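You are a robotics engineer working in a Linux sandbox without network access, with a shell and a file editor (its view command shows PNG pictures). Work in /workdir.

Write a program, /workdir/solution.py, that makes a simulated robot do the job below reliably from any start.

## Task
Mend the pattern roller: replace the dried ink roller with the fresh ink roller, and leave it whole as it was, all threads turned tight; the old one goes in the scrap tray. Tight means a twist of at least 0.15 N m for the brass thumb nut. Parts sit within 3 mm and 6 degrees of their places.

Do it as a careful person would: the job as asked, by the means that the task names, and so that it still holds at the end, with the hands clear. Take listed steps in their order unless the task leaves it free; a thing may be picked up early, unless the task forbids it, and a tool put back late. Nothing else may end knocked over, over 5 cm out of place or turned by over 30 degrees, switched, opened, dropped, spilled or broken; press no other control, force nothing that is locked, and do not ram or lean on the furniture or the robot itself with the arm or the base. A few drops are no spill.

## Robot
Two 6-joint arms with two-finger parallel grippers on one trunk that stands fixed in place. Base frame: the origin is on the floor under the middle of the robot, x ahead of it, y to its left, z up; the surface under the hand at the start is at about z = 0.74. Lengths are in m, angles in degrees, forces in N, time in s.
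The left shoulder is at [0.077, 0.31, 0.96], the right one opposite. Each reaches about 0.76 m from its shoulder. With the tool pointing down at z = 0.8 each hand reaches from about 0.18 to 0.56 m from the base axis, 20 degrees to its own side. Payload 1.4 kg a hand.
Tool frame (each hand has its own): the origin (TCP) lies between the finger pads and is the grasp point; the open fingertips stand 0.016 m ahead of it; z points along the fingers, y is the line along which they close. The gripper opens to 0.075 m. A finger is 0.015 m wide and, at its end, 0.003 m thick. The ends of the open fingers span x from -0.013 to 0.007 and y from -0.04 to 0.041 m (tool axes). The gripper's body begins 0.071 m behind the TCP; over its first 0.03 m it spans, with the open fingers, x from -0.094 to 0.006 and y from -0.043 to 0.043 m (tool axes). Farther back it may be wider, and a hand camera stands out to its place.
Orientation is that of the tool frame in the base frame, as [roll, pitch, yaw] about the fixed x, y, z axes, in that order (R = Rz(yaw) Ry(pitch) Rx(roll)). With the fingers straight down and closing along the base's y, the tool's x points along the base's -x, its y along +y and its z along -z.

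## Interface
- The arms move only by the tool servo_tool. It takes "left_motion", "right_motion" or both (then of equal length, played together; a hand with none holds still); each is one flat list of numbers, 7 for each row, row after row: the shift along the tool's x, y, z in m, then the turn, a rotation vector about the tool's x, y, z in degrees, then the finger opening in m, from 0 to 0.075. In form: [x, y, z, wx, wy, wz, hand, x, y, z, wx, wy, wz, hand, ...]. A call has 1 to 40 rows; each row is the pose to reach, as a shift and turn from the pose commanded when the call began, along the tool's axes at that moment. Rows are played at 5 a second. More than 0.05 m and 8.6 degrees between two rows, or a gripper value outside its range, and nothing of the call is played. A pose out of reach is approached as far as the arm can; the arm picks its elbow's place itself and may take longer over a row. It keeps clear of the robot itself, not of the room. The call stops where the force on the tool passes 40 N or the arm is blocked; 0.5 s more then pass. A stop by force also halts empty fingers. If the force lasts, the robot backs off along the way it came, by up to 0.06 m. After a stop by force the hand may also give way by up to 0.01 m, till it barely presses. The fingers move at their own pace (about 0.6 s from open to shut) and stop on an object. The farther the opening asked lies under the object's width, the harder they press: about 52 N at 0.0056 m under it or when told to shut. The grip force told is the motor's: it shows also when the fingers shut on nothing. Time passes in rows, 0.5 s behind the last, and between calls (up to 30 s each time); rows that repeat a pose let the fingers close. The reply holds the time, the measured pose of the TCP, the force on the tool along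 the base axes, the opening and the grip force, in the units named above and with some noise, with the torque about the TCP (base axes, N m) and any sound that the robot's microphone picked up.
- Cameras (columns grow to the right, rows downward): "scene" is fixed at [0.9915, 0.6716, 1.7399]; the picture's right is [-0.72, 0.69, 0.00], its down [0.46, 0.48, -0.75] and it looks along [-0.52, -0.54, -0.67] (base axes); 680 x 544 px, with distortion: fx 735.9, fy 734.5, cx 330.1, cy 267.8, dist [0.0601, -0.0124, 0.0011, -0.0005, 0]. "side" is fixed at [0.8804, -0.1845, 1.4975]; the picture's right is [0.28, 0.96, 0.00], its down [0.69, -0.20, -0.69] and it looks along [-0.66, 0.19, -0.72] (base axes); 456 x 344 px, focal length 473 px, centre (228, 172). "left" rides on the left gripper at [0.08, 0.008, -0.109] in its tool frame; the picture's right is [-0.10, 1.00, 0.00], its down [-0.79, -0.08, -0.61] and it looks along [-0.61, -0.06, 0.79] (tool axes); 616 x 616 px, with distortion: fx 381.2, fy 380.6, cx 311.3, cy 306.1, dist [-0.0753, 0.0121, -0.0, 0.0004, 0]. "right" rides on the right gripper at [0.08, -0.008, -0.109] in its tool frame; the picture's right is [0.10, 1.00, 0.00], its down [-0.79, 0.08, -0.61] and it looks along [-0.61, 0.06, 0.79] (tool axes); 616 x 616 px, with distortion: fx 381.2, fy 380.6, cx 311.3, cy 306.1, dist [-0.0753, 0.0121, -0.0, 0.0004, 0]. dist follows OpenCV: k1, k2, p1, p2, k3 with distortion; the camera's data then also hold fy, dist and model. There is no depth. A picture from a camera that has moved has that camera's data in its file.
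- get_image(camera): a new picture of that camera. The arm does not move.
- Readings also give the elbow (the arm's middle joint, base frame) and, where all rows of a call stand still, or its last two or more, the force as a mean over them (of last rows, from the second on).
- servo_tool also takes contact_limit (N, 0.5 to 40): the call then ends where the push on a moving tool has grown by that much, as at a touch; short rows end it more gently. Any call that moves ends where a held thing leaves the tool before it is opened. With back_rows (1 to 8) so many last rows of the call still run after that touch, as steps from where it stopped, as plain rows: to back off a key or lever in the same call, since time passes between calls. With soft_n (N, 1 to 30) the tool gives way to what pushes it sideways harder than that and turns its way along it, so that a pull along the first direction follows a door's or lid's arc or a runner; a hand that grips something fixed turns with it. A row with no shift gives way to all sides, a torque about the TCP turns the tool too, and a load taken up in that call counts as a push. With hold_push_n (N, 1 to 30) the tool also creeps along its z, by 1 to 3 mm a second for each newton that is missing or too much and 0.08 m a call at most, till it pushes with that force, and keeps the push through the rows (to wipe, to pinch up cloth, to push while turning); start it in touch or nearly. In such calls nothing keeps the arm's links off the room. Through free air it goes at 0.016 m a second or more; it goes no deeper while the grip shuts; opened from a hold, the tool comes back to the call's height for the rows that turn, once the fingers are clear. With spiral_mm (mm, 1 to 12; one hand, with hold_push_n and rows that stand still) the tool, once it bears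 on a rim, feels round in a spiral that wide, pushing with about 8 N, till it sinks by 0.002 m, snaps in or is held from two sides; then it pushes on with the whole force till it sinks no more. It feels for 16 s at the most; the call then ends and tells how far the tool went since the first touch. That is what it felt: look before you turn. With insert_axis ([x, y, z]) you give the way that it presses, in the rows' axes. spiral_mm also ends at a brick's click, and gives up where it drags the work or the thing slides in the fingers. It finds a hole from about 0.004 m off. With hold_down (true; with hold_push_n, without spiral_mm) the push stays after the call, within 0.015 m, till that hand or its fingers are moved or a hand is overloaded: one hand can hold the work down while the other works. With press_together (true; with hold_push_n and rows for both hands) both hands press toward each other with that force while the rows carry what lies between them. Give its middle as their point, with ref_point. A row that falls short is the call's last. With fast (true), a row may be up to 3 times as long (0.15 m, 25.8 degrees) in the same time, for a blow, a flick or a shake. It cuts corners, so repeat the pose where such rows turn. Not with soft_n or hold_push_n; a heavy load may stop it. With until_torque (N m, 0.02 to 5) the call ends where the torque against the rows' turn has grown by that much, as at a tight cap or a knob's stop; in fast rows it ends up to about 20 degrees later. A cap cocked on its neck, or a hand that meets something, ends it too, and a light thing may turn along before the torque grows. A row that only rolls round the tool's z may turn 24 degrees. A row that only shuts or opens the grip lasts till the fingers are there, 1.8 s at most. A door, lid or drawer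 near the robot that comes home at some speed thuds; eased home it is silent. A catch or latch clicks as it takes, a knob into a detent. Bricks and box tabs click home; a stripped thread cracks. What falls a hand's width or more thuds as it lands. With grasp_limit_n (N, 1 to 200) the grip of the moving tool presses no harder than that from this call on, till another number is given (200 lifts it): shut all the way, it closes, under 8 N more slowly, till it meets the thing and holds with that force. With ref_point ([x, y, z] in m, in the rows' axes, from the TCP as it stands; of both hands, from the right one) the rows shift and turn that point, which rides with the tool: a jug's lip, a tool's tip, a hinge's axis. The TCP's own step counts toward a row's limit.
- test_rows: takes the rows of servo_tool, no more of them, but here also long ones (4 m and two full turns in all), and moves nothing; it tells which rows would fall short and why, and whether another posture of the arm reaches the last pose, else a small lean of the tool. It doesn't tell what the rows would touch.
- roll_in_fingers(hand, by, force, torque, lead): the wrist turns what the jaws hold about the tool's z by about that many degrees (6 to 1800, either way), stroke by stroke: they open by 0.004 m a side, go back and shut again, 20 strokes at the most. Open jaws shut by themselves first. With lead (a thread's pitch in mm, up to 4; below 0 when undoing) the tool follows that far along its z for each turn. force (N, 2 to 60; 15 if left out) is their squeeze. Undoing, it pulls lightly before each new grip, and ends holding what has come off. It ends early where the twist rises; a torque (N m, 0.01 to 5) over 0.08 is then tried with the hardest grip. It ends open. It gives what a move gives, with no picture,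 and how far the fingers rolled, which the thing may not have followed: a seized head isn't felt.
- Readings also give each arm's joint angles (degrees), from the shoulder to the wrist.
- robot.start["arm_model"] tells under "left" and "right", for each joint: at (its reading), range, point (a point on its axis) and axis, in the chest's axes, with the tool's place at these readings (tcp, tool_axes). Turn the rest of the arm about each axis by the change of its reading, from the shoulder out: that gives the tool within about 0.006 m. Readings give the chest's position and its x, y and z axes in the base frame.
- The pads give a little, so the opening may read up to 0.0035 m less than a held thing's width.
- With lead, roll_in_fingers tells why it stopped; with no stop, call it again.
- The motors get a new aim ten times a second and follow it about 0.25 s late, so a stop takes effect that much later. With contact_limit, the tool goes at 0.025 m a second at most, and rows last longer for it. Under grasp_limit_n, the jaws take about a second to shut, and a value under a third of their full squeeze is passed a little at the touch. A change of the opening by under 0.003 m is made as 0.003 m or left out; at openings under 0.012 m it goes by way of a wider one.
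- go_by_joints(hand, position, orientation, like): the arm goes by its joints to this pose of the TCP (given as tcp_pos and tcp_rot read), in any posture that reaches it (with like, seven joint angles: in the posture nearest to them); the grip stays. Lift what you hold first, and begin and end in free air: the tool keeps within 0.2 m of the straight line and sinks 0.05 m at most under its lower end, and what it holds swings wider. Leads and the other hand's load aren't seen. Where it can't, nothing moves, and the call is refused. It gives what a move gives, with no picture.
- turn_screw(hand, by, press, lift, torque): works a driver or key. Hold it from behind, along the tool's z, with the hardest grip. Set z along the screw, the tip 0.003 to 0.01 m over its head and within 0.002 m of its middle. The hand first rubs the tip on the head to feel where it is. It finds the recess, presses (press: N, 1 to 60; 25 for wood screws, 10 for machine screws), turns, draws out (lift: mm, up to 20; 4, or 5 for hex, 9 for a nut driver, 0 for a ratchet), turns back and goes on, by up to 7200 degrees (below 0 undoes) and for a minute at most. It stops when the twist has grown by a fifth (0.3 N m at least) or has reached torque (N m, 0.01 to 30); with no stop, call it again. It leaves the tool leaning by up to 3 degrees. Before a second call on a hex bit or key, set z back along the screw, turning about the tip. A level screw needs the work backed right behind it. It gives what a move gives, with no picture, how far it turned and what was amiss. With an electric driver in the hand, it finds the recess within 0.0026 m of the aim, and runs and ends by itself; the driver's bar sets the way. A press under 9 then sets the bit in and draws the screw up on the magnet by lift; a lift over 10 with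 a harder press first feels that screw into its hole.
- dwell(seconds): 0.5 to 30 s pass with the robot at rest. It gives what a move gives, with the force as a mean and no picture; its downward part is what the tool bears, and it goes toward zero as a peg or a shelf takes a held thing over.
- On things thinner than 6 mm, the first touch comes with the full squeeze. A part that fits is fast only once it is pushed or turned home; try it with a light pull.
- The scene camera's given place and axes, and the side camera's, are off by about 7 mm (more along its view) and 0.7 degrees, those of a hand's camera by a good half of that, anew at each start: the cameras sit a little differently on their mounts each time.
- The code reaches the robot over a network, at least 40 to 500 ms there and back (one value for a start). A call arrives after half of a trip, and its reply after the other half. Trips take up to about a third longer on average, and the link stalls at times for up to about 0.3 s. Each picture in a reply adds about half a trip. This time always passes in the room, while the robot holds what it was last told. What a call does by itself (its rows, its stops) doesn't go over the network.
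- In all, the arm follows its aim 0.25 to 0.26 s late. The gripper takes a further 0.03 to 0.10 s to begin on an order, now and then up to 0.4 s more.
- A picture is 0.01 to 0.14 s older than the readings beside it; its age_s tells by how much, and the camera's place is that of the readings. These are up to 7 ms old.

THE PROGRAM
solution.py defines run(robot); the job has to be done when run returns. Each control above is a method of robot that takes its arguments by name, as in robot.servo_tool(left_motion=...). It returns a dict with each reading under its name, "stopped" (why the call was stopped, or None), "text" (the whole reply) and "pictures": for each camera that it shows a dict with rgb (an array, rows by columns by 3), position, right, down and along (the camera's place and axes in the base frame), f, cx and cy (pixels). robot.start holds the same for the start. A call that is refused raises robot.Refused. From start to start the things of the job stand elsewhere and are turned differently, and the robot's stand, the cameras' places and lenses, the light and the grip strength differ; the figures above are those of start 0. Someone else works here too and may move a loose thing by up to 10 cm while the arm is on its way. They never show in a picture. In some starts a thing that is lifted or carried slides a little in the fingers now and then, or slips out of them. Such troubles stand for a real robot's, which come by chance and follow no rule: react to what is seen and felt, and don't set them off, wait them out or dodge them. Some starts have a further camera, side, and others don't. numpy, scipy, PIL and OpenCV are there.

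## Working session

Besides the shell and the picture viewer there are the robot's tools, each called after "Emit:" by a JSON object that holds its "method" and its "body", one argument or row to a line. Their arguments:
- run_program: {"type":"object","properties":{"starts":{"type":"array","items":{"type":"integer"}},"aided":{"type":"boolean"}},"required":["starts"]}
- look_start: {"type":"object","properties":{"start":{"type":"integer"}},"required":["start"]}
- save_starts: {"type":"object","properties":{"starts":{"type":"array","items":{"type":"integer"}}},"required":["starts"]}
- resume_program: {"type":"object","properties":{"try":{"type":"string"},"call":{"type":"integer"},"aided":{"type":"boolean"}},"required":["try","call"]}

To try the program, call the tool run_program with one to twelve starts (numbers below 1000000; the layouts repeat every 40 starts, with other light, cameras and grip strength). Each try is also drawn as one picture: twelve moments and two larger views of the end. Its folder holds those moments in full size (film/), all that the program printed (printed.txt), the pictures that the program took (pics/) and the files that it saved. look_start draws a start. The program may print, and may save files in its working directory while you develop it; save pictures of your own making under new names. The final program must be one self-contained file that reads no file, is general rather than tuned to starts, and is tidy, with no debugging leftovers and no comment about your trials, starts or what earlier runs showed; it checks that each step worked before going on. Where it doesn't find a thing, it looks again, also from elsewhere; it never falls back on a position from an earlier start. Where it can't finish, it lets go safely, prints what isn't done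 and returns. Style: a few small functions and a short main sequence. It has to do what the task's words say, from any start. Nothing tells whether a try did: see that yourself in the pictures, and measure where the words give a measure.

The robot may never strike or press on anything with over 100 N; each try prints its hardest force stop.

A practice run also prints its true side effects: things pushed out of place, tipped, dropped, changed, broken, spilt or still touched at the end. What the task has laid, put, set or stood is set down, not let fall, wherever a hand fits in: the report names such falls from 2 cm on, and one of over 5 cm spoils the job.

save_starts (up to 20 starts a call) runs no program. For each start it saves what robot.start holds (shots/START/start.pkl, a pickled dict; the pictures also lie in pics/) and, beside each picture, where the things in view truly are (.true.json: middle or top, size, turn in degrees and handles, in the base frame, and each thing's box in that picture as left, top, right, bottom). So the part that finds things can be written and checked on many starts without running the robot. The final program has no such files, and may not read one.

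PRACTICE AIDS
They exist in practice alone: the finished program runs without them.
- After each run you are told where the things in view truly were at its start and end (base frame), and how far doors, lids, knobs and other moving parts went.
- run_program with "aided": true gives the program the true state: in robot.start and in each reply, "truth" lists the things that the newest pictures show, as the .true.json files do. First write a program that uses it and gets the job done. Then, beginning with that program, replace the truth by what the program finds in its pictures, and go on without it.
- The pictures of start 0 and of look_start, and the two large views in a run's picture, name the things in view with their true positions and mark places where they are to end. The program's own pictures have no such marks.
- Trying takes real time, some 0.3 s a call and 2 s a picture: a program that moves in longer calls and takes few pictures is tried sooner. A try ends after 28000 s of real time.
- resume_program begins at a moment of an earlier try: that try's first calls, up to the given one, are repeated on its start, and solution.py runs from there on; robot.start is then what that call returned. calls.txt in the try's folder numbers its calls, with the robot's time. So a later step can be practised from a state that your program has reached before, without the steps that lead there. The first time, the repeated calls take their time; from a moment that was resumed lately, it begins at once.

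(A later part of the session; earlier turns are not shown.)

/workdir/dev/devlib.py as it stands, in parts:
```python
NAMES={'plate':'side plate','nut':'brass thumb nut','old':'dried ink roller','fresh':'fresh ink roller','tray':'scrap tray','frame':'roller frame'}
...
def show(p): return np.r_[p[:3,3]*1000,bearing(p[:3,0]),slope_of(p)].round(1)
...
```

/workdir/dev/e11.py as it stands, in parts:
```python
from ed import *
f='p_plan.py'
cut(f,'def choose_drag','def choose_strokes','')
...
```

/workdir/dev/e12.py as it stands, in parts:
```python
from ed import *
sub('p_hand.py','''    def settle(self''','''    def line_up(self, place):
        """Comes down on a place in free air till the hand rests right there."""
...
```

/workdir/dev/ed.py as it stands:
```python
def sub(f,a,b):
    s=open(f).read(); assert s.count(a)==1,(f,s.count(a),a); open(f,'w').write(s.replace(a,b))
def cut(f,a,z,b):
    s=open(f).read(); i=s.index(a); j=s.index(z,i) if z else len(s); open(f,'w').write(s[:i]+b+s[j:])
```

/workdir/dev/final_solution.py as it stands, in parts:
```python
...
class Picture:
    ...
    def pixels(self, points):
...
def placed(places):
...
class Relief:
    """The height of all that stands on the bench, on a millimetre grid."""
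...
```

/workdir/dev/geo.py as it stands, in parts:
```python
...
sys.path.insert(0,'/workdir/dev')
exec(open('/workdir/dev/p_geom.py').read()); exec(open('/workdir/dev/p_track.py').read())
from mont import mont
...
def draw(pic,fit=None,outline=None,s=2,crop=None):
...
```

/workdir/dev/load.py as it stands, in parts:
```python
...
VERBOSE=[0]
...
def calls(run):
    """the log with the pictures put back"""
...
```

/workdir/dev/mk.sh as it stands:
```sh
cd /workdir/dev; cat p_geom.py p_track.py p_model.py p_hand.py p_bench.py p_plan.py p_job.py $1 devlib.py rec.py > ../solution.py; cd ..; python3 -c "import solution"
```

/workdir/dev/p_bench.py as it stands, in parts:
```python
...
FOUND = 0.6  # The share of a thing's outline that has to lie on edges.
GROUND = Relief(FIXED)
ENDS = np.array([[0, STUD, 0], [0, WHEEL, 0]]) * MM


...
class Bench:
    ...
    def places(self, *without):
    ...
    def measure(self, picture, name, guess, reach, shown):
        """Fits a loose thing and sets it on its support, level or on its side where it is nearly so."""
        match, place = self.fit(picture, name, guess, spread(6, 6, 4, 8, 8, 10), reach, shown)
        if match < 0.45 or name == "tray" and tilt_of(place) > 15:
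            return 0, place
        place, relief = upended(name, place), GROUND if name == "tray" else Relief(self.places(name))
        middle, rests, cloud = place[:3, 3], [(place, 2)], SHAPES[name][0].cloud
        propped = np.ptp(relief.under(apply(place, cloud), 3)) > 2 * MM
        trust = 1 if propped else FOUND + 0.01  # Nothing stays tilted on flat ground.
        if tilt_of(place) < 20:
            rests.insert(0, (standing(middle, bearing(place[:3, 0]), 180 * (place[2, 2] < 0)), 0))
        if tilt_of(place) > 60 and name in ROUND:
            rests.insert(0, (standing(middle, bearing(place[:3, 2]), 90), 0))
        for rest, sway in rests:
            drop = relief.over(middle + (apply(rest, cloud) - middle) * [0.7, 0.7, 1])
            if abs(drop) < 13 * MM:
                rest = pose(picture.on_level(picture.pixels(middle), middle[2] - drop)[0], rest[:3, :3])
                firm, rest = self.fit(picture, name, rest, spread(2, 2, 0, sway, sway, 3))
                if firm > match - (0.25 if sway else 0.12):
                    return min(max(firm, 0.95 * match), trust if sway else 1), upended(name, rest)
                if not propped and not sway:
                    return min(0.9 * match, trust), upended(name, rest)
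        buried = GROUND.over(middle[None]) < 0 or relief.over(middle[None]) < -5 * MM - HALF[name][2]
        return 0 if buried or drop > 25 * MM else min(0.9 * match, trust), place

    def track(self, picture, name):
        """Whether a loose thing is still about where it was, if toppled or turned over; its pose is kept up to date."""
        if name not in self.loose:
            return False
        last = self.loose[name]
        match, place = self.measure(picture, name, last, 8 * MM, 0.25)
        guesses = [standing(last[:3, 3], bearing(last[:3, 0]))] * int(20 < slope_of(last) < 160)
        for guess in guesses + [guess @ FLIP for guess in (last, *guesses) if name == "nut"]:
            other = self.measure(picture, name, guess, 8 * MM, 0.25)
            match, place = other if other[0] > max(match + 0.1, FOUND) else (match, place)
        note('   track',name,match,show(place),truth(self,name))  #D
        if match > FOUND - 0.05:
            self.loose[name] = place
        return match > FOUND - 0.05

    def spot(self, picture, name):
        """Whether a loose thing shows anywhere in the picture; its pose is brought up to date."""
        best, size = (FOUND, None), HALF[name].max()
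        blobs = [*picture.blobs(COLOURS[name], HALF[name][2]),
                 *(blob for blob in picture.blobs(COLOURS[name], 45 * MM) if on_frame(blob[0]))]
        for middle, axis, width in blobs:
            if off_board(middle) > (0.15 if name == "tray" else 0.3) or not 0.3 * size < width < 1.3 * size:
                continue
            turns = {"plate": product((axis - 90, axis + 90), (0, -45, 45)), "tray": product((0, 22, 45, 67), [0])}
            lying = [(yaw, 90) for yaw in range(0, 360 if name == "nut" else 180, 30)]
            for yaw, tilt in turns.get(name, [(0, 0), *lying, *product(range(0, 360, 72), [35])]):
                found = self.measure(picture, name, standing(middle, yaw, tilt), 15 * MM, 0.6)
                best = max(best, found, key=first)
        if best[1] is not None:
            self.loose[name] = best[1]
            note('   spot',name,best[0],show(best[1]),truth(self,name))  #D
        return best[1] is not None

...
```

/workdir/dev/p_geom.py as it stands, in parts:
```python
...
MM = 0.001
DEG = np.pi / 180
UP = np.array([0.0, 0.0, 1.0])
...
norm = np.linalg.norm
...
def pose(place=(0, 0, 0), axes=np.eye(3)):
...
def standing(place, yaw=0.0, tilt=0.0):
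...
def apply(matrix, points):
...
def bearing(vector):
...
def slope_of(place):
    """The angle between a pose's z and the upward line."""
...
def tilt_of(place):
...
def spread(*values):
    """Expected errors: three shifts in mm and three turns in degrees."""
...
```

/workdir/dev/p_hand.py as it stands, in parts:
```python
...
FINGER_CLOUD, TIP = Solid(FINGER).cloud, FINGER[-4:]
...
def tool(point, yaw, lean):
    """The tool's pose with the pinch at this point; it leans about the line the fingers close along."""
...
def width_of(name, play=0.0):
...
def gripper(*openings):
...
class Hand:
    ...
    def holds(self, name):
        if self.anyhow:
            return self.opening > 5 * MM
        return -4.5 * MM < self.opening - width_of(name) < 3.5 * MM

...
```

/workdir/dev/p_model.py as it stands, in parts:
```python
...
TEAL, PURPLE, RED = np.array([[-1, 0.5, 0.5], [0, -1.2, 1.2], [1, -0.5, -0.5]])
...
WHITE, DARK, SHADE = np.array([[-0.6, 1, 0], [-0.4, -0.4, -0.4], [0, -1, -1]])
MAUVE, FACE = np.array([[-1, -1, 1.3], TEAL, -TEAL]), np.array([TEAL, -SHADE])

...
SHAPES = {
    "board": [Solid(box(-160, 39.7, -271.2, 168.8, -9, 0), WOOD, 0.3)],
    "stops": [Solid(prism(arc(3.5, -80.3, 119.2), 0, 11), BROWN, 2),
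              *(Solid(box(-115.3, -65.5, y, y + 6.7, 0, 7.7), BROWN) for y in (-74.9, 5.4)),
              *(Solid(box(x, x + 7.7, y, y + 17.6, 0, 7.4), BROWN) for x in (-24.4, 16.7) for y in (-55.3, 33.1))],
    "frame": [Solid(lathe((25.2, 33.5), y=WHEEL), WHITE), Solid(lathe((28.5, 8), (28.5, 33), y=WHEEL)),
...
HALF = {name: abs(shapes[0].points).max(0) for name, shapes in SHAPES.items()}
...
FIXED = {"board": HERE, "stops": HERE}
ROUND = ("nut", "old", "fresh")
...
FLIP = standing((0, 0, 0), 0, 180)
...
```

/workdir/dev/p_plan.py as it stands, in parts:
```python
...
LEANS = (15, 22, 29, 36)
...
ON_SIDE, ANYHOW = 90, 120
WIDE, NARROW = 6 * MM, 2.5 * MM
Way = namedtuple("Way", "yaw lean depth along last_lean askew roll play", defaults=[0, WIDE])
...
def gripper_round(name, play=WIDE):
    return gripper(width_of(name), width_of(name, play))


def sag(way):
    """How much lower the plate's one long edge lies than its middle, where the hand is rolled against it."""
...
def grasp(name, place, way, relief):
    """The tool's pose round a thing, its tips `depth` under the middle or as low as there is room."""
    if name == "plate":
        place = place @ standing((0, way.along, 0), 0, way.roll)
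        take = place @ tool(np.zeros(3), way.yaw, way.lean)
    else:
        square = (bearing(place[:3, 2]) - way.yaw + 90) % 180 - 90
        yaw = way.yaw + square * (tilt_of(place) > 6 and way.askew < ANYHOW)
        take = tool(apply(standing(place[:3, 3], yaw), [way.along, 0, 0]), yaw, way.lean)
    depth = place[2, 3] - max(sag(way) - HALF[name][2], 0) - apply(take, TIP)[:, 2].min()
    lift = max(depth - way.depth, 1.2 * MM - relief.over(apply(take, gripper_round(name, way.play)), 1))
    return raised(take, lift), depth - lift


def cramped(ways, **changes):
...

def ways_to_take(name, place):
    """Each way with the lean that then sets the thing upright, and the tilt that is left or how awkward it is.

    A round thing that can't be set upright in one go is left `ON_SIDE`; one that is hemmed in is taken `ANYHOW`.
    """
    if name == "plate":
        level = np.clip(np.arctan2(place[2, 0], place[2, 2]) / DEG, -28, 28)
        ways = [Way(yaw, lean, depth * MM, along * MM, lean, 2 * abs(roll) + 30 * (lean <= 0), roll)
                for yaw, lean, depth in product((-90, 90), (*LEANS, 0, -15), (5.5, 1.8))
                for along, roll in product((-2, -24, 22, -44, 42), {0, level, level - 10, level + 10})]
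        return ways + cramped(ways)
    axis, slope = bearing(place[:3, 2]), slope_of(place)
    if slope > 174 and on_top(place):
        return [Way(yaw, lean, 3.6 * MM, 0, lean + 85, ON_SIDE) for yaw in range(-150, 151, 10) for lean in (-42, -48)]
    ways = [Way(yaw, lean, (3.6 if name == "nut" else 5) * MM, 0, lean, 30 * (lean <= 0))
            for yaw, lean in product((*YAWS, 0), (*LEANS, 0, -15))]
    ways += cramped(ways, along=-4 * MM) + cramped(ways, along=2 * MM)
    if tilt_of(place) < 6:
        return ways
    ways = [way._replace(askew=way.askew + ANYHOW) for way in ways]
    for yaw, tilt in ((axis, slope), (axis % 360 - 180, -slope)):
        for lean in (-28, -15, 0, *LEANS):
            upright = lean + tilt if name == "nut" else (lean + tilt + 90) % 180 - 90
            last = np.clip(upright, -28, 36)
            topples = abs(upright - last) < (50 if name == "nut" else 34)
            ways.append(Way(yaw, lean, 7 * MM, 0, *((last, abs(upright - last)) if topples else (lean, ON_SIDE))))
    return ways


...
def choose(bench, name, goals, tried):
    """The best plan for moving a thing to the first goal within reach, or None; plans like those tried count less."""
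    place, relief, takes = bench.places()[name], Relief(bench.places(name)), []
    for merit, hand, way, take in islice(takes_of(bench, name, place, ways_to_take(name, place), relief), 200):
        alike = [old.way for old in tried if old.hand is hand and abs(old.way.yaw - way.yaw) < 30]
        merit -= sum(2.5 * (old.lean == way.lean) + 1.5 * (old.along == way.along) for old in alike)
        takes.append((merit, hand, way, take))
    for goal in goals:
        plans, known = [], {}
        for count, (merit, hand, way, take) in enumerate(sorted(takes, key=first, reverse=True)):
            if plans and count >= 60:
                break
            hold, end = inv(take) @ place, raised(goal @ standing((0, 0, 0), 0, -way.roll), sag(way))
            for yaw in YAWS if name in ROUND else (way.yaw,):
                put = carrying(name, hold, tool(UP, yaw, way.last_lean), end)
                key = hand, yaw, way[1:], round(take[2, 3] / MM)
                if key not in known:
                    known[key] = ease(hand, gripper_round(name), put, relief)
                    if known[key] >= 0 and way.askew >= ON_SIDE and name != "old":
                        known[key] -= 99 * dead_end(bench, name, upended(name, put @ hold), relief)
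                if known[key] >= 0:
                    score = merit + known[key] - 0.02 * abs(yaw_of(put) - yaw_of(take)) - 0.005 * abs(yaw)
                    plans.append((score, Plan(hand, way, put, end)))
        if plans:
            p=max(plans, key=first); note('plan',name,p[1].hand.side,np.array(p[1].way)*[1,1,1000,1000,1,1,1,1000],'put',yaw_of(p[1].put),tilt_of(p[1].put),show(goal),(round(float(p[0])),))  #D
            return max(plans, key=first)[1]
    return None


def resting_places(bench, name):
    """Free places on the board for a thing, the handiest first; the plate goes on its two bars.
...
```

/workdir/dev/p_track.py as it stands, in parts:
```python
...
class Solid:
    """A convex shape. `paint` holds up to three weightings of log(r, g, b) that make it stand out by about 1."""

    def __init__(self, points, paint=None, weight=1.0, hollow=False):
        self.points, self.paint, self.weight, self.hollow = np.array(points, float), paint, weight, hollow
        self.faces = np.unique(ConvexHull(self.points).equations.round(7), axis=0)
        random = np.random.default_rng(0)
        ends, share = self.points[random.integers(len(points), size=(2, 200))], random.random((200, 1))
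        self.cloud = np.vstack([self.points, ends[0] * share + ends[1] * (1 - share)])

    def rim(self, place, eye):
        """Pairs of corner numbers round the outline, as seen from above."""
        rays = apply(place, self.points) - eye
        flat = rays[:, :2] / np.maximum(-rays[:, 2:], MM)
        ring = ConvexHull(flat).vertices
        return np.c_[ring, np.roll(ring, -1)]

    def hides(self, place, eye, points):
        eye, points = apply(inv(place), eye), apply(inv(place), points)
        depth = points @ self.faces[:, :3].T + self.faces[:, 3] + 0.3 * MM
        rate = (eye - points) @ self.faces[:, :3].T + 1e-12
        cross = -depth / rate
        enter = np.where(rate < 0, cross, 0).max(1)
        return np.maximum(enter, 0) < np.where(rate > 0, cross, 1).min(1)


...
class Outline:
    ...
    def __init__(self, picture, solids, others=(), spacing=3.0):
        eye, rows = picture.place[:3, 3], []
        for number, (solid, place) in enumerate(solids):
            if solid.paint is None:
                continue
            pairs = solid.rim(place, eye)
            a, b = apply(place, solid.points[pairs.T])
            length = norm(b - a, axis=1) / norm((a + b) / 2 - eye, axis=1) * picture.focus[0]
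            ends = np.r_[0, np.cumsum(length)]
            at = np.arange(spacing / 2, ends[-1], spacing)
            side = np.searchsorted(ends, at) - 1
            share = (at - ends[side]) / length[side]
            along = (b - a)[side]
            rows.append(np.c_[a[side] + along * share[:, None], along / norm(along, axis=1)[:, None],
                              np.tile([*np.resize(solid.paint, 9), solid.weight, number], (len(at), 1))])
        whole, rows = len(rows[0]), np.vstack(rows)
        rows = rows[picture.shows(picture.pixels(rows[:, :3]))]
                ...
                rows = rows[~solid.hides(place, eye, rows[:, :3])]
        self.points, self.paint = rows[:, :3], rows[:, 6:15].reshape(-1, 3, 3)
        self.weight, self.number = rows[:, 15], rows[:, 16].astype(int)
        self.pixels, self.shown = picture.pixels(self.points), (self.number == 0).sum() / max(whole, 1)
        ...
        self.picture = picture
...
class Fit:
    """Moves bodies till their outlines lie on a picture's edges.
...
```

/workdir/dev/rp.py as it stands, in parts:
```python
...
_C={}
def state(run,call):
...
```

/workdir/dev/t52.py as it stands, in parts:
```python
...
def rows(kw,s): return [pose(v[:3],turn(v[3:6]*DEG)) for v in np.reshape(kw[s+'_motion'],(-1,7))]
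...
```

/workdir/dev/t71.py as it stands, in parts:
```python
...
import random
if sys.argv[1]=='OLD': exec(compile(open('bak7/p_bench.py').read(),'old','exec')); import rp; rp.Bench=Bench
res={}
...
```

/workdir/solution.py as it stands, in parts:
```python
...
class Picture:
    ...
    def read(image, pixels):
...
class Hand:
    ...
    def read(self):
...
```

View /workdir/v/m.png

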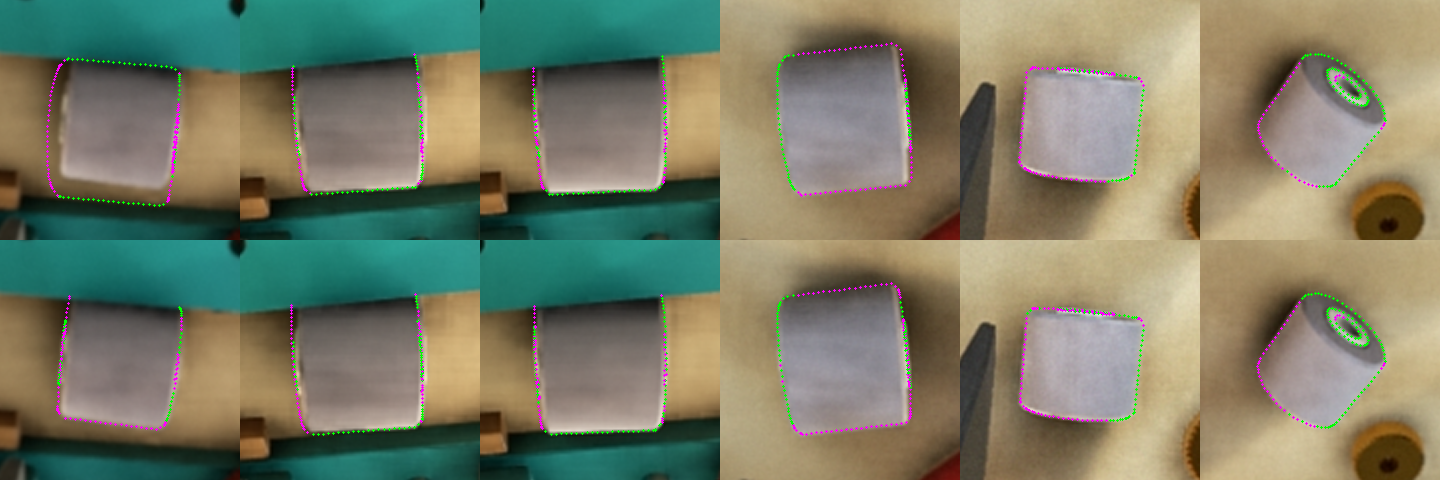

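```bash
cd /workdir/dev; cat > e.py <<'E'
from ed import *
sub('p_track.py','holds up to three weightings','holds up to four weightings')
sub('p_track.py','np.resize(solid.paint, 9)','np.resize(solid.paint, 12)')
sub('p_track.py','rows[:, 6:15].reshape(-1, 3, 3)','rows[:, 6:18].reshape(-1, 4, 3)')
sub('p_track.py','rows[:, 15], rows[:, 16].astype(int)','rows[:, 18], rows[:, 19].astype(int)')
sub('p_model.py','np.array([[-1, -1, 1.3], TEAL, -TEAL])','np.array([[-1, -1, 1.3], [-0.9, -0.9, 1.8], TEAL, -TEAL])')
E
python3 e.py; cat > t76.py <<'E'
from rp import *
import random,re
body=SHAPES['old'][0]; P={'old':np.array([[-1,-1,1.3],TEAL,-TEAL]),'new':MAUVE}; R=[]
for d in sorted(glob.glob('/workdir/runs/02[589]*')+glob.glob('/workdir/runs/03[134]*')):
    run=os.path.basename(d)
    if not os.path.exists(d+'/kept.pkl') or run=='033_start0': continue
    L=calls(run); K=pickle.load(open(d+'/kept.pkl','rb'))
    if not L[0][2].get('truth'): continue
    c=[x for x in L[0][2]['truth'] if x['name']=='pattern roller board'][0]['centre']; W=np.array([c[0]+.06,c[1]+.051,.749])
    cs={int(l.split()[0]) for l in open(d+'/notes.txt') if ' track old' in l}
    ks=[k for k in K if k['call'] in cs and 'old' in k['loose']]; random.seed(0)
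    for k in random.sample(ks,min(len(ks),14)):
        t={t['name']:t for t in L[k['call']][2].get('truth') or []}.get(NAMES['old'])
        if not t or norm(t['centre']-W-k['loose']['old'][:3,3])>.008: continue
        b,pic,_=state(run,k['call']); row=[min(t['tilt'],180-t['tilt'])]
        for p in P.values():
            body.paint=p; m,pl=b.measure(pic,'old',k['loose']['old'],8*MM,.25); row+=[m,norm(pl[:3,3]-t['centre']+W)*1000]
        for p in P.values():
            body.paint=p; g=pose([.025,.03,0])@k['loose']['old']; row+=[b.measure(pic,'old',g,8*MM,.25)[0]]
        R.append(row)
R=np.array(R)
for nm,s in(('up',R[:,0]<10),('other',R[:,0]>=10)):
    r=R[s]; print(nm,len(r),'tracked',(r[:,1]>.55).mean(),(r[:,3]>.55).mean(),'match',np.median(r[:,1]),np.median(r[:,3]),'err',np.percentile(r[r[:,1]>.55,2],[50,95]),np.percentile(r[r[:,3]>.55,4],[50,95]),'false',(r[:,5]>.55).sum(),(r[:,6]>.55).sum())
E
python3 t76.py
```

```text
up 77 tracked 1.0 1.0 match 0.9052631578947369 0.9504504504504504 err [1.26 4.9 ] [1.24 4.88] false 0 1
other 58 tracked 0.6896551724137931 0.9137931034482759 match 0.6108712121212121 0.733397435897436 err [1.86 8.91] [1.81 8.57] false 0 0
```

```bash
cd /workdir/dev; cat t63.py | head -50; cat > t77.py <<'E'
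from rp import *
import collections
for run,call,p in (('034_start33',251,standing(np.array([-40.7,15.8,10.9])*MM,9.5,7.5)),('034_start0',291,standing(np.array([-35,12,21])*MM,12,52)),('034_start24',273,standing(np.array([-46,-1,16])*MM,4,90))):
    b,pic,k=state(run,call); b.loose['plate']=p; name='plate'
    for h,d in zip(b.hands,k['hands']): h.__dict__.update(d)
    rel=Relief(b.places(name)); print(run)
    level=np.clip(np.arctan2(p[2,0],p[2,2])/DEG,-28,28)
    for along in (-52,-44,-34,-24,-12,-2,10,22,42,52):
        out=[]
        for play in (WIDE,NARROW):
            ds=[grasp(name,p,Way(yaw,lean,5.5*MM,along*MM,lean,0,roll,play),rel)[1]*1000 for yaw in(-90,90) for lean in(-15,0,15,29) for roll in (0,level,level-10,level+10)]
            out.append((round(max(ds),1),int(sum(np.array(ds)>1.5))))
        print(' ',along,out)
E
python3 t77.py
```

```text
# how often a dropped part lies where no plan is found
from load import *
from scipy.optimize import minimize
import sys
def dense(name):
    P=SHAPES[name][0].points; r=np.random.default_rng(0); w=r.dirichlet([.3]*3,1500); return np.vstack([P,np.einsum('nk,nkc->nc',w,P[r.integers(len(P),size=(1500,3))])])
D={n:dense(n) for n in('plate','nut','old','fresh')}
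def rest(name,rel,x,y,yaw,tilt0=0):
    base=standing([x,y,0],yaw,tilt0)
    def z(t):
        p=pose(base[:3,3],turn([t[0]*DEG,t[1]*DEG,0])@base[:3,:3]); return -rel.over(apply(p,D[name])),p
    r=minimize(lambda t:z(t)[0]*1000+1e-3*norm(t),[0,0],method='Nelder-Mead',options=dict(initial_simplex=[[0,0],[5,0],[0,5]],xatol=.2,fatol=.02))
    h,p=z(r.x); return raised(p,h),norm(r.x)
def bench(s,name,stage):
    st,T,W=shot(s); b=Bench(Replay(st)); b.work=W
    for h in b.hands: h.sent=b.work@h.read
    b.loose={'tray':pose(np.array([-75,-216,12])*MM),'nut':pose(np.array([-50,-109,5])*MM),'plate':pose(BARS)}
    b.mounted={'fresh':SEATS['fresh']} if name in('plate','nut') else {}
    if name=='nut': b.mounted['plate']=SEATS['plate']; del b.loose['plate']
    b.loose.pop(name,None); return b
def cases(name,n,seed=0):
    r=np.random.default_rng(seed); B={s:bench(s,name,0) for s in(3,0,21,38,14,10)}; RL={s:Relief(b.places()) for s,b in B.items()}
    while n:
        s=r.choice(list(B)); b=B[s]; rel=RL[s]
        if name=='plate': p,t=rest(name,rel,r.uniform(-100,10)*MM,r.normal(-10,20)*MM,r.normal(0,14))
        else: p,t=rest(name,rel,r.uniform(-90,50)*MM,r.uniform(-170,100)*MM,r.uniform(0,360),r.choice([0,90] if name!='nut' else [0,0,180,180,90]))
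        if t>(45 if name=='plate' else 30): continue
        if name!='plate' and p[2,3]>25*MM: continue
        b.loose[name]=upended(name,p); n-=1
        yield s,b,b.loose[name]
def plan_for(b,name):
    goals={'old':[pose(b.loose['tray'][:3,3]+UP*5*MM)]}.get(name) or [raised(SEATS[name],THREAD*(name=='nut'))]
    d=choose(b,name,goals,[]) if slope_of(b.places()[name])<6 or name=='old' else None
    return d or choose(b,name,resting_places(b,name),[])
if __name__=='__main__':
    name=sys.argv[1]; bad=0; N=int(sys.argv[2])
    for s,b,p in cases(name,N):
        if plan_for(b,name) is None: bad+=1; print(s,show(p),round(bearing(p[:3,2])),flush=True)
    print(name,'no plan',bad,'of',N)
034_start33
  -52 [(np.float64(-23.5), 0), (np.float64(-23.5), 0)]
  -44 [(np.float64(-16.7), 0), (np.float64(-16.7), 0)]
  -34 [(np.float64(-16.2), 0), (np.float64(2.3), 1)]
  -24 [(np.float64(-21.4), 0), (np.float64(-7.6), 0)]
  -12 [(np.float64(-18.9), 0), (np.float64(-1.1), 0)]
  -2 [(np.float64(-16.7), 0), (np.float64(-16.0), 0)]
  10 [(np.float64(-21.0), 0), (np.float64(-21.3), 0)]
  22 [(np.float64(-22.1), 0), (np.float64(-22.1), 0)]
  42 [(np.float64(-19.7), 0), (np.float64(-19.2), 0)]
  52 [(np.float64(-11.6), 0), (np.float64(5.5), 7)]
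034_start0
  -52 [(np.float64(-37.4), 0), (np.float64(-28.9), 0)]
  -44 [(np.float64(-24.2), 0), (np.float64(-23.4), 0)]
  -34 [(np.float64(-20.5), 0), (np.float64(-16.5), 0)]
  -24 [(np.float64(-25.5), 0), (np.float64(-20.5), 0)]
  -12 [(np.float64(-24.0), 0), (np.float64(-19.1), 0)]
  -2 [(np.float64(-21.7), 0), (np.float64(-17.4), 0)]
  10 [(np.float64(-25.9), 0), (np.float64(-23.0), 0)]
  22 [(np.float64(-25.9), 0), (np.float64(-24.5), 0)]
  42 [(np.float64(-24.8), 0), (np.float64(-20.8), 0)]
  52 [(np.float64(-20.6), 0), (np.float64(-15.1), 0)]
034_start24
  -52 [(np.float64(-34.7), 0), (np.float64(-28.6), 0)]
  -44 [(np.float64(-34.7), 0), (np.float64(-28.3), 0)]
  -34 [(np.float64(-33.9), 0), (np.float64(-25.5), 0)]
  -24 [(np.float64(-29.1), 0), (np.float64(-23.8), 0)]
  -12 [(np.float64(-29.1), 0), (np.float64(-25.0), 0)]
  -2 [(np.float64(-27.8), 0), (np.float64(-26.3), 0)]
  10 [(np.float64(-28.8), 0), (np.float64(-26.0), 0)]
  22 [(np.float64(-34.0), 0), (np.float64(-30.7), 0)]
  42 [(np.float64(-37.5), 0), (np.float64(-34.2), 0)]
  52 [(np.float64(-32.2), 0), (np.float64(-29.0), 0)]
```

```bash
cd /workdir/dev; cat > e.py <<'E'
from ed import *
sub('p_plan.py','gripper(width_of(name), width_of(name, play))','gripper(width_of(name, min(play, 0)), width_of(name, play))')
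cut('p_plan.py','''    if name == "plate":
        place = place @ standing((0, way.along''','''    lift = max(depth - way.depth''','''    if name in ROUND:
        square = (bearing(place[:3, 2]) - way.yaw + 90) % 180 - 90
        yaw = way.yaw + square * (tilt_of(place) > 6 and way.askew < ANYHOW)
        point = apply(standing(place[:3, 3], yaw), [way.along, 0, 0])
        take = tool(point, yaw, way.lean)
    elif way.askew < ANYHOW:
        take = place @ standing((0, way.along, 0), 0, way.roll) @ tool(np.zeros(3), way.yaw, way.lean)
        point = apply(place, [0, way.along, 0]) - UP * max(sag(way) - HALF[name][2], 0)
    else:
        point = apply(place, [np.sign(place[2, 0]) * 11 * MM, way.along, 0])
        take = tool(point, bearing(place[:3, 1]) - 90 + way.yaw, way.lean)
    depth = point[2] - apply(take, TIP)[:, 2].min()
''')
cut('p_plan.py','''def ways_to_take(name, place):''','''    axis, slope = bearing''','''def ways_to_take_plate(place):
    """By its long edges or, where it stands steeply, by the faces at its upper edge."""
    tilt = np.arctan2(place[2, 0], place[2, 2]) / DEG
    level = np.clip(tilt, -28, 28)
    ways = [Way(yaw, lean, depth * MM, along * MM, lean, 2 * abs(roll) + 30 * (lean <= 0), roll)
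            for yaw, lean, depth in product((-90, 90), (*LEANS, 0, -15), (5.5, 1.8))
            for along, roll in product((-2, -24, 22, -44, 42, 52), {0, level, level - 10, level + 10})]
    ways += cramped(ways)
    by_faces = [way._replace(askew=way.askew + ANYHOW, roll=np.clip(tilt, -60, 60), play=way.play - 12 * MM)
                for way in ways if way.roll == 0]
    return ways * int(abs(tilt) < 50) + by_faces * int(abs(tilt) > 35)


def ways_to_take(name, place):
    """Each way with the lean that then sets the thing upright, and the tilt that is left or how awkward it is.

    A round thing that can't be set upright in one go is left `ON_SIDE`; one that is hemmed in is taken `ANYHOW`.
    """
    if name == "plate":
        return ways_to_take_plate(place)
''')
sub('p_plan.py','''way.askew >= ON_SIDE and name != "old":''','''way.askew >= ON_SIDE and name in ("nut", "fresh"):''')
sub('p_hand.py','return self.opening > 5 * MM','return self.opening > 2.5 * MM')
sub('p_bench.py','''        guesses = [standing(last[:3, 3], bearing(last[:3, 0]))] * int(20 < slope_of(last) < 160)
        for guess in guesses + [guess @ FLIP for guess in (last, *guesses) if name == "nut"]:
''','''        guesses = [standing(last[:3, 3], bearing(last[:3, 0]))] * int(20 < slope_of(last) < 160)
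        for guess in guesses + [guess @ REVERSED[name] for guess in (last, *guesses) if name in REVERSED]:
''')
sub('p_bench.py','''GROUND = Relief(FIXED)
''','''GROUND = Relief(FIXED)
REVERSED = {"nut": FLIP, "plate": standing((0, 0, 0), 180)}  # So turned, they look nearly the same.
''')
sub('p_bench.py','''(0, -45, 45)), "tray"''','''(0, -40, 40, -80, 80)),
                     "tray"''')
sub('p_bench.py','''            self.loose[name] = best[1]
''','''            self.loose[name] = best[1]
            self.track(picture, name)
''')
E
python3 e.py; cat > t77.py <<'E'
from rp import *
import collections
for run,calls_,p in (('034_start33',(240,243,251,256,259),standing(np.array([-40.7,15.8,10.9])*MM,9.5,7.5)),('034_start0',(278,281,286,291,312,317,326,331,349,376),standing(np.array([-35,12,21])*MM,12,52)),('034_start24',(270,273,276,279),standing(np.array([-46,-1,16])*MM,4,90))):
    for call in calls_:
        try: b,pic,k=state(run,call)
        except IndexError: continue
        b.loose.pop('plate',None); t0=time.process_time()
        t=[t for t in __import__('rp')._C[run][0][call][2]['truth'] if t['name']=='side plate'][0]
        print(run,call,b.spot(pic,'plate') and show(b.loose['plate']),'true',t['yaw']+90,t['tilt'],round(time.process_time()-t0,1))
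    b.loose['plate']=p; name='plate'
    for h,d in zip(b.hands,k['hands']): h.__dict__.update(d)
    VERBOSE[0]=1; t0=time.process_time(); print(choose(b,name,resting_places(b,name),[]) is not None,time.process_time()-t0); VERBOSE[0]=0
E
python3 t77.py
```

```text
034_start33 240 [-40.7  15.9  10.8   9.6   7.5] true 10.0 7 0.8
034_start33 243 [-40.8  15.9  10.9   9.5   7.6] true 10.0 7 0.9
034_start33 251 [-40.7  15.8  10.9   9.5   7.5] true 10.0 7 2.6
034_start33 256 [-40.7  15.9  10.7   9.6   7.4] true 10.0 7 0.9
034_start33 259 [-40.8  15.9  11.    9.5   7.6] true 10.0 7 1.0
plan plate left [-90.   29.    5.5  52.   29.   25.    0.    2.5] put -90.00 29.00 [-90.  -30.   10.7   0.    0. ] (-4,)
True 0.40275241500000014
034_start0 278 [-35.7  12.   20.5  16.7  50.4] true 9.0 52 0.8
034_start0 281 [-34.2  12.1  18.4  12.8  32.2] true 9.0 52 1.0
034_start0 286 False true 9.0 52 0.5
034_start0 291 [-36.1  12.5  20.8  16.4  50.8] true 9.0 52 1.0
034_start0 312 [-29.5  15.5  19.3  17.   54. ] true 11.0 67 0.8
034_start0 317 [-29.4  15.4  18.9  16.6  54. ] true 11.0 67 0.8
034_start0 326 [-29.5  15.4  19.2  16.8  52.9] true 11.0 67 0.8
034_start0 331 [ -28.8   15.4   18.  -164.2   53.3] true 11.0 67 0.8
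034_start0 349 [-29.7  15.4  19.4  17.1  52.8] true 11.0 67 0.9
034_start0 376 [ -22.    15.3   11.9 -163.8   63.3] true 10.0 78 0.7
plan plate left [-90.   15.    5.5  -2.   15.  120.  -52.   -6. ] put -90.00 15.00 [-90.  -30.   10.7   0.    0. ] (-15,)
True 1.3397603569999994
034_start24 270 [ -39.9   -1.    15.6 -178.7   49.4] true 4.0 90 1.6
034_start24 273 [ -38.6   -1.    14.2 -177.4   48.2] true 4.0 90 1.4
034_start24 276 [ -39.6   -0.9   15.6 -179.1   48.4] true 4.0 90 1.5
034_start24 279 [ -40.1   -0.5   16.1 -179.8   48.7] true 4.0 90 1.3
plan plate right [ 90.   15.    5.5  -2.   15.  120.  -60.   -6. ] put 90.00 33.23 [-90.  -30.   10.7   0.    0. ] (-18,)
True 1.2419919490000026
```

```bash
cd /workdir/dev; cat > t75.py <<'E'
from rp import *
ims=[]
for run,call,p,yaw,tilt in [('034_start24',273,(-46,-1,16),4,-90),('034_start24',276,(-46,-1,16),4,90),('034_start0',312,(-31,13,21),11,-67),('034_start0',349,(-31,13,21),11,-67)]:
    b,pic,k=state(run,call); name='plate'; g=standing(np.array(p)*MM,yaw,tilt); b.loose.pop(name,None)
    b.spot(pic,name); s=b.loose.pop(name)
    for g,reach,doubt in ((g,8,spread(2,2,2,2,2,2)),(s,0,spread(1,1,1,1,1,1))):
        f=Fit(pic,[(placed({name:g}),pose(g[:3,3]),doubt)],reach,placed(b.places(name,'board')))
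        o=f.outline; print(call,round(f.match,2),f.seen,round(f.outline.shown,2),show(f.motions[0]@g),[(int(n),int((o.number==n).sum()),int(f.found[o.number==n].sum())) for n in np.unique(o.number)],round(b.measure(pic,name,g,8*MM,.6)[0],2))
        u=(pic.pixels(g[:3,3])*2).astype(int); im=draw(pic,f,s=2); ims.append(np.pad(im,((140,140),(290,290),(0,0)))[u[1]:u[1]+280,u[0]:u[0]+580])
cv2.imwrite('/workdir/v/m.png',np.hstack([np.vstack(ims[0::2]),np.vstack(ims[1::2])]))
E
python3 t75.py
```

```text
273 0.81 351 1.0 [-46.6   1.5  15.9 -91.5  90. ] [(0, 201, 200), (1, 195, 111), (2, 14, 14), (3, 13, 13), (4, 13, 13)] 0.61
273 0.64 258 0.94 [ -39.2   -1.    15.1 -177.6   48.2] [(0, 187, 92), (1, 181, 166), (2, 14, 0), (3, 12, 0), (4, 12, 0)] 0.64
276 1.0 293 1.0 [-46.4   1.6  15.6 150.   90.1] [(0, 200, 199), (1, 94, 94)] 0.61
276 0.66 281 1.0 [ -39.7   -1.    15.8 -178.9   48.4] [(0, 198, 103), (1, 190, 178), (2, 14, 0), (3, 12, 0), (4, 12, 0)] 0.66
312 0.78 333 0.98 [-31.8  15.   20.9  21.3  66.6] [(0, 195, 165), (1, 192, 129), (2, 14, 14), (3, 13, 13), (4, 12, 12)] 0.68
312 0.73 294 0.88 [-30.3  15.3  20.6  17.5  54.9] [(0, 173, 105), (1, 192, 182), (2, 14, 2), (3, 13, 2), (4, 12, 3)] 0.69
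349 0.78 312 0.98 [-31.9  15.   20.9  21.4  66.5] [(0, 182, 150), (1, 181, 126), (2, 13, 13), (3, 12, 12), (4, 12, 11)] 0.7
349 0.72 274 0.88 [-30.3  15.3  20.2  17.2  53.4] [(0, 163, 101), (1, 180, 164), (2, 13, 3), (3, 12, 2), (4, 12, 4)] 0.71
```

View /workdir/v/m.png

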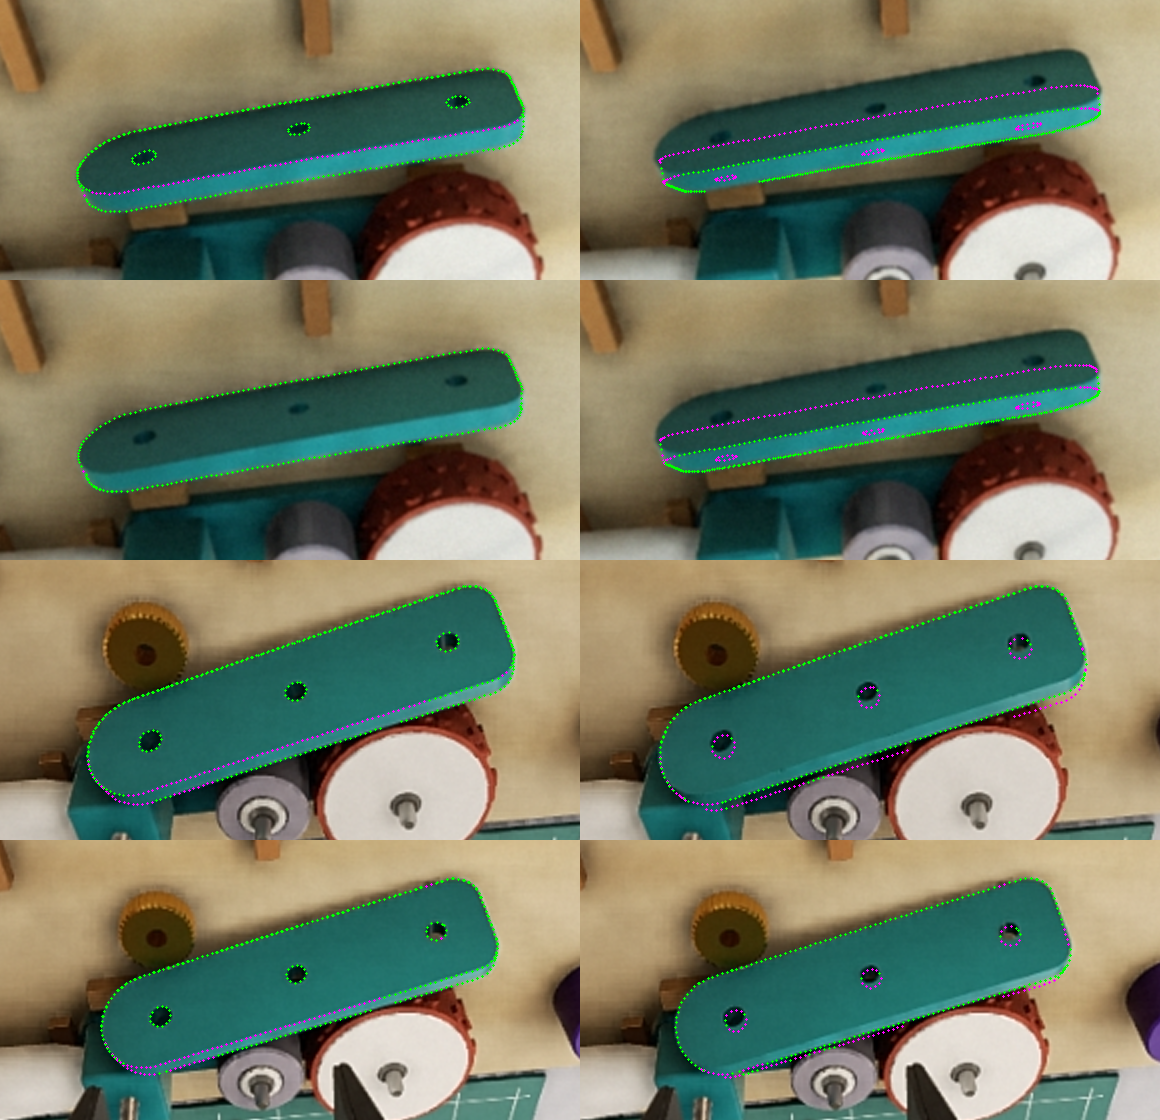

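```bash
cd /workdir/dev; cat > e.py <<'E'
from ed import *
sub('p_bench.py','trust = 1 if propped else FOUND + 0.01','trust = 1 if propped or tilt_of(place) > 82 else FOUND + 0.01')
E
python3 e.py; sed -i 's/b.loose\[.plate.\]=p; name=.plate./name="plate"; b.loose.setdefault(name,p)/; s/(278,281,286,291,312,317,326,331,349,376)/(281,376,349,291)/; s/(240,243,251,256,259)/(259,)/' t77.py; python3 t77.py; timeout 500 python3 t63.py plate 100
```

```text
034_start33 259 [-40.8  15.9  11.    9.5   7.6] true 10.0 7 1.0
plan plate right [ 90.   29.    5.5 -24.   29.   25.    0.    2.5] put 90.00 29.00 [-90.  -30.   10.7   0.    0. ] (7,)
True 0.36340339
034_start0 281 [-34.2  12.1  18.4  12.8  32.2] true 9.0 52 1.0
034_start0 376 [ -22.    15.3   11.9 -163.8   63.3] true 10.0 78 0.7
034_start0 349 [-29.7  15.4  19.4  17.1  52.8] true 11.0 67 0.9
034_start0 291 [-36.1  12.5  20.8  16.4  50.8] true 9.0 52 1.0
plan plate left [-90.    36.     5.5   -2.    36.   120.    50.46  -6.  ] put -90.00 29.57 [-90.  -30.   10.7   0.    0. ] (-33,)
True 0.5549104410000005
034_start24 270 [-46.8   1.1  16.5  84.   89.7] true 4.0 90 1.6
034_start24 273 [-46.7   1.5  16.1  82.4  89.9] true 4.0 90 1.4
034_start24 276 [-46.7   1.5  16.1  83.9  89.9] true 4.0 90 1.4
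034_start24 279 [-46.7   1.6  16.1  76.3  89.9] true 4.0 90 1.4
plan plate right [ 90.   15.    5.5  -2.   15.  120.  -60.   -6. ] put 90.00 33.07 [-90.  -30.   10.7   0.    0. ] (-18,)
True 1.3042525650000005
plate no plan 0 of 100
```

```bash
cd /workdir/dev; sh mk.sh; python3 -c "import ast;ast.parse(open('/workdir/solution.py').read())"
```

```text
(no output)
```

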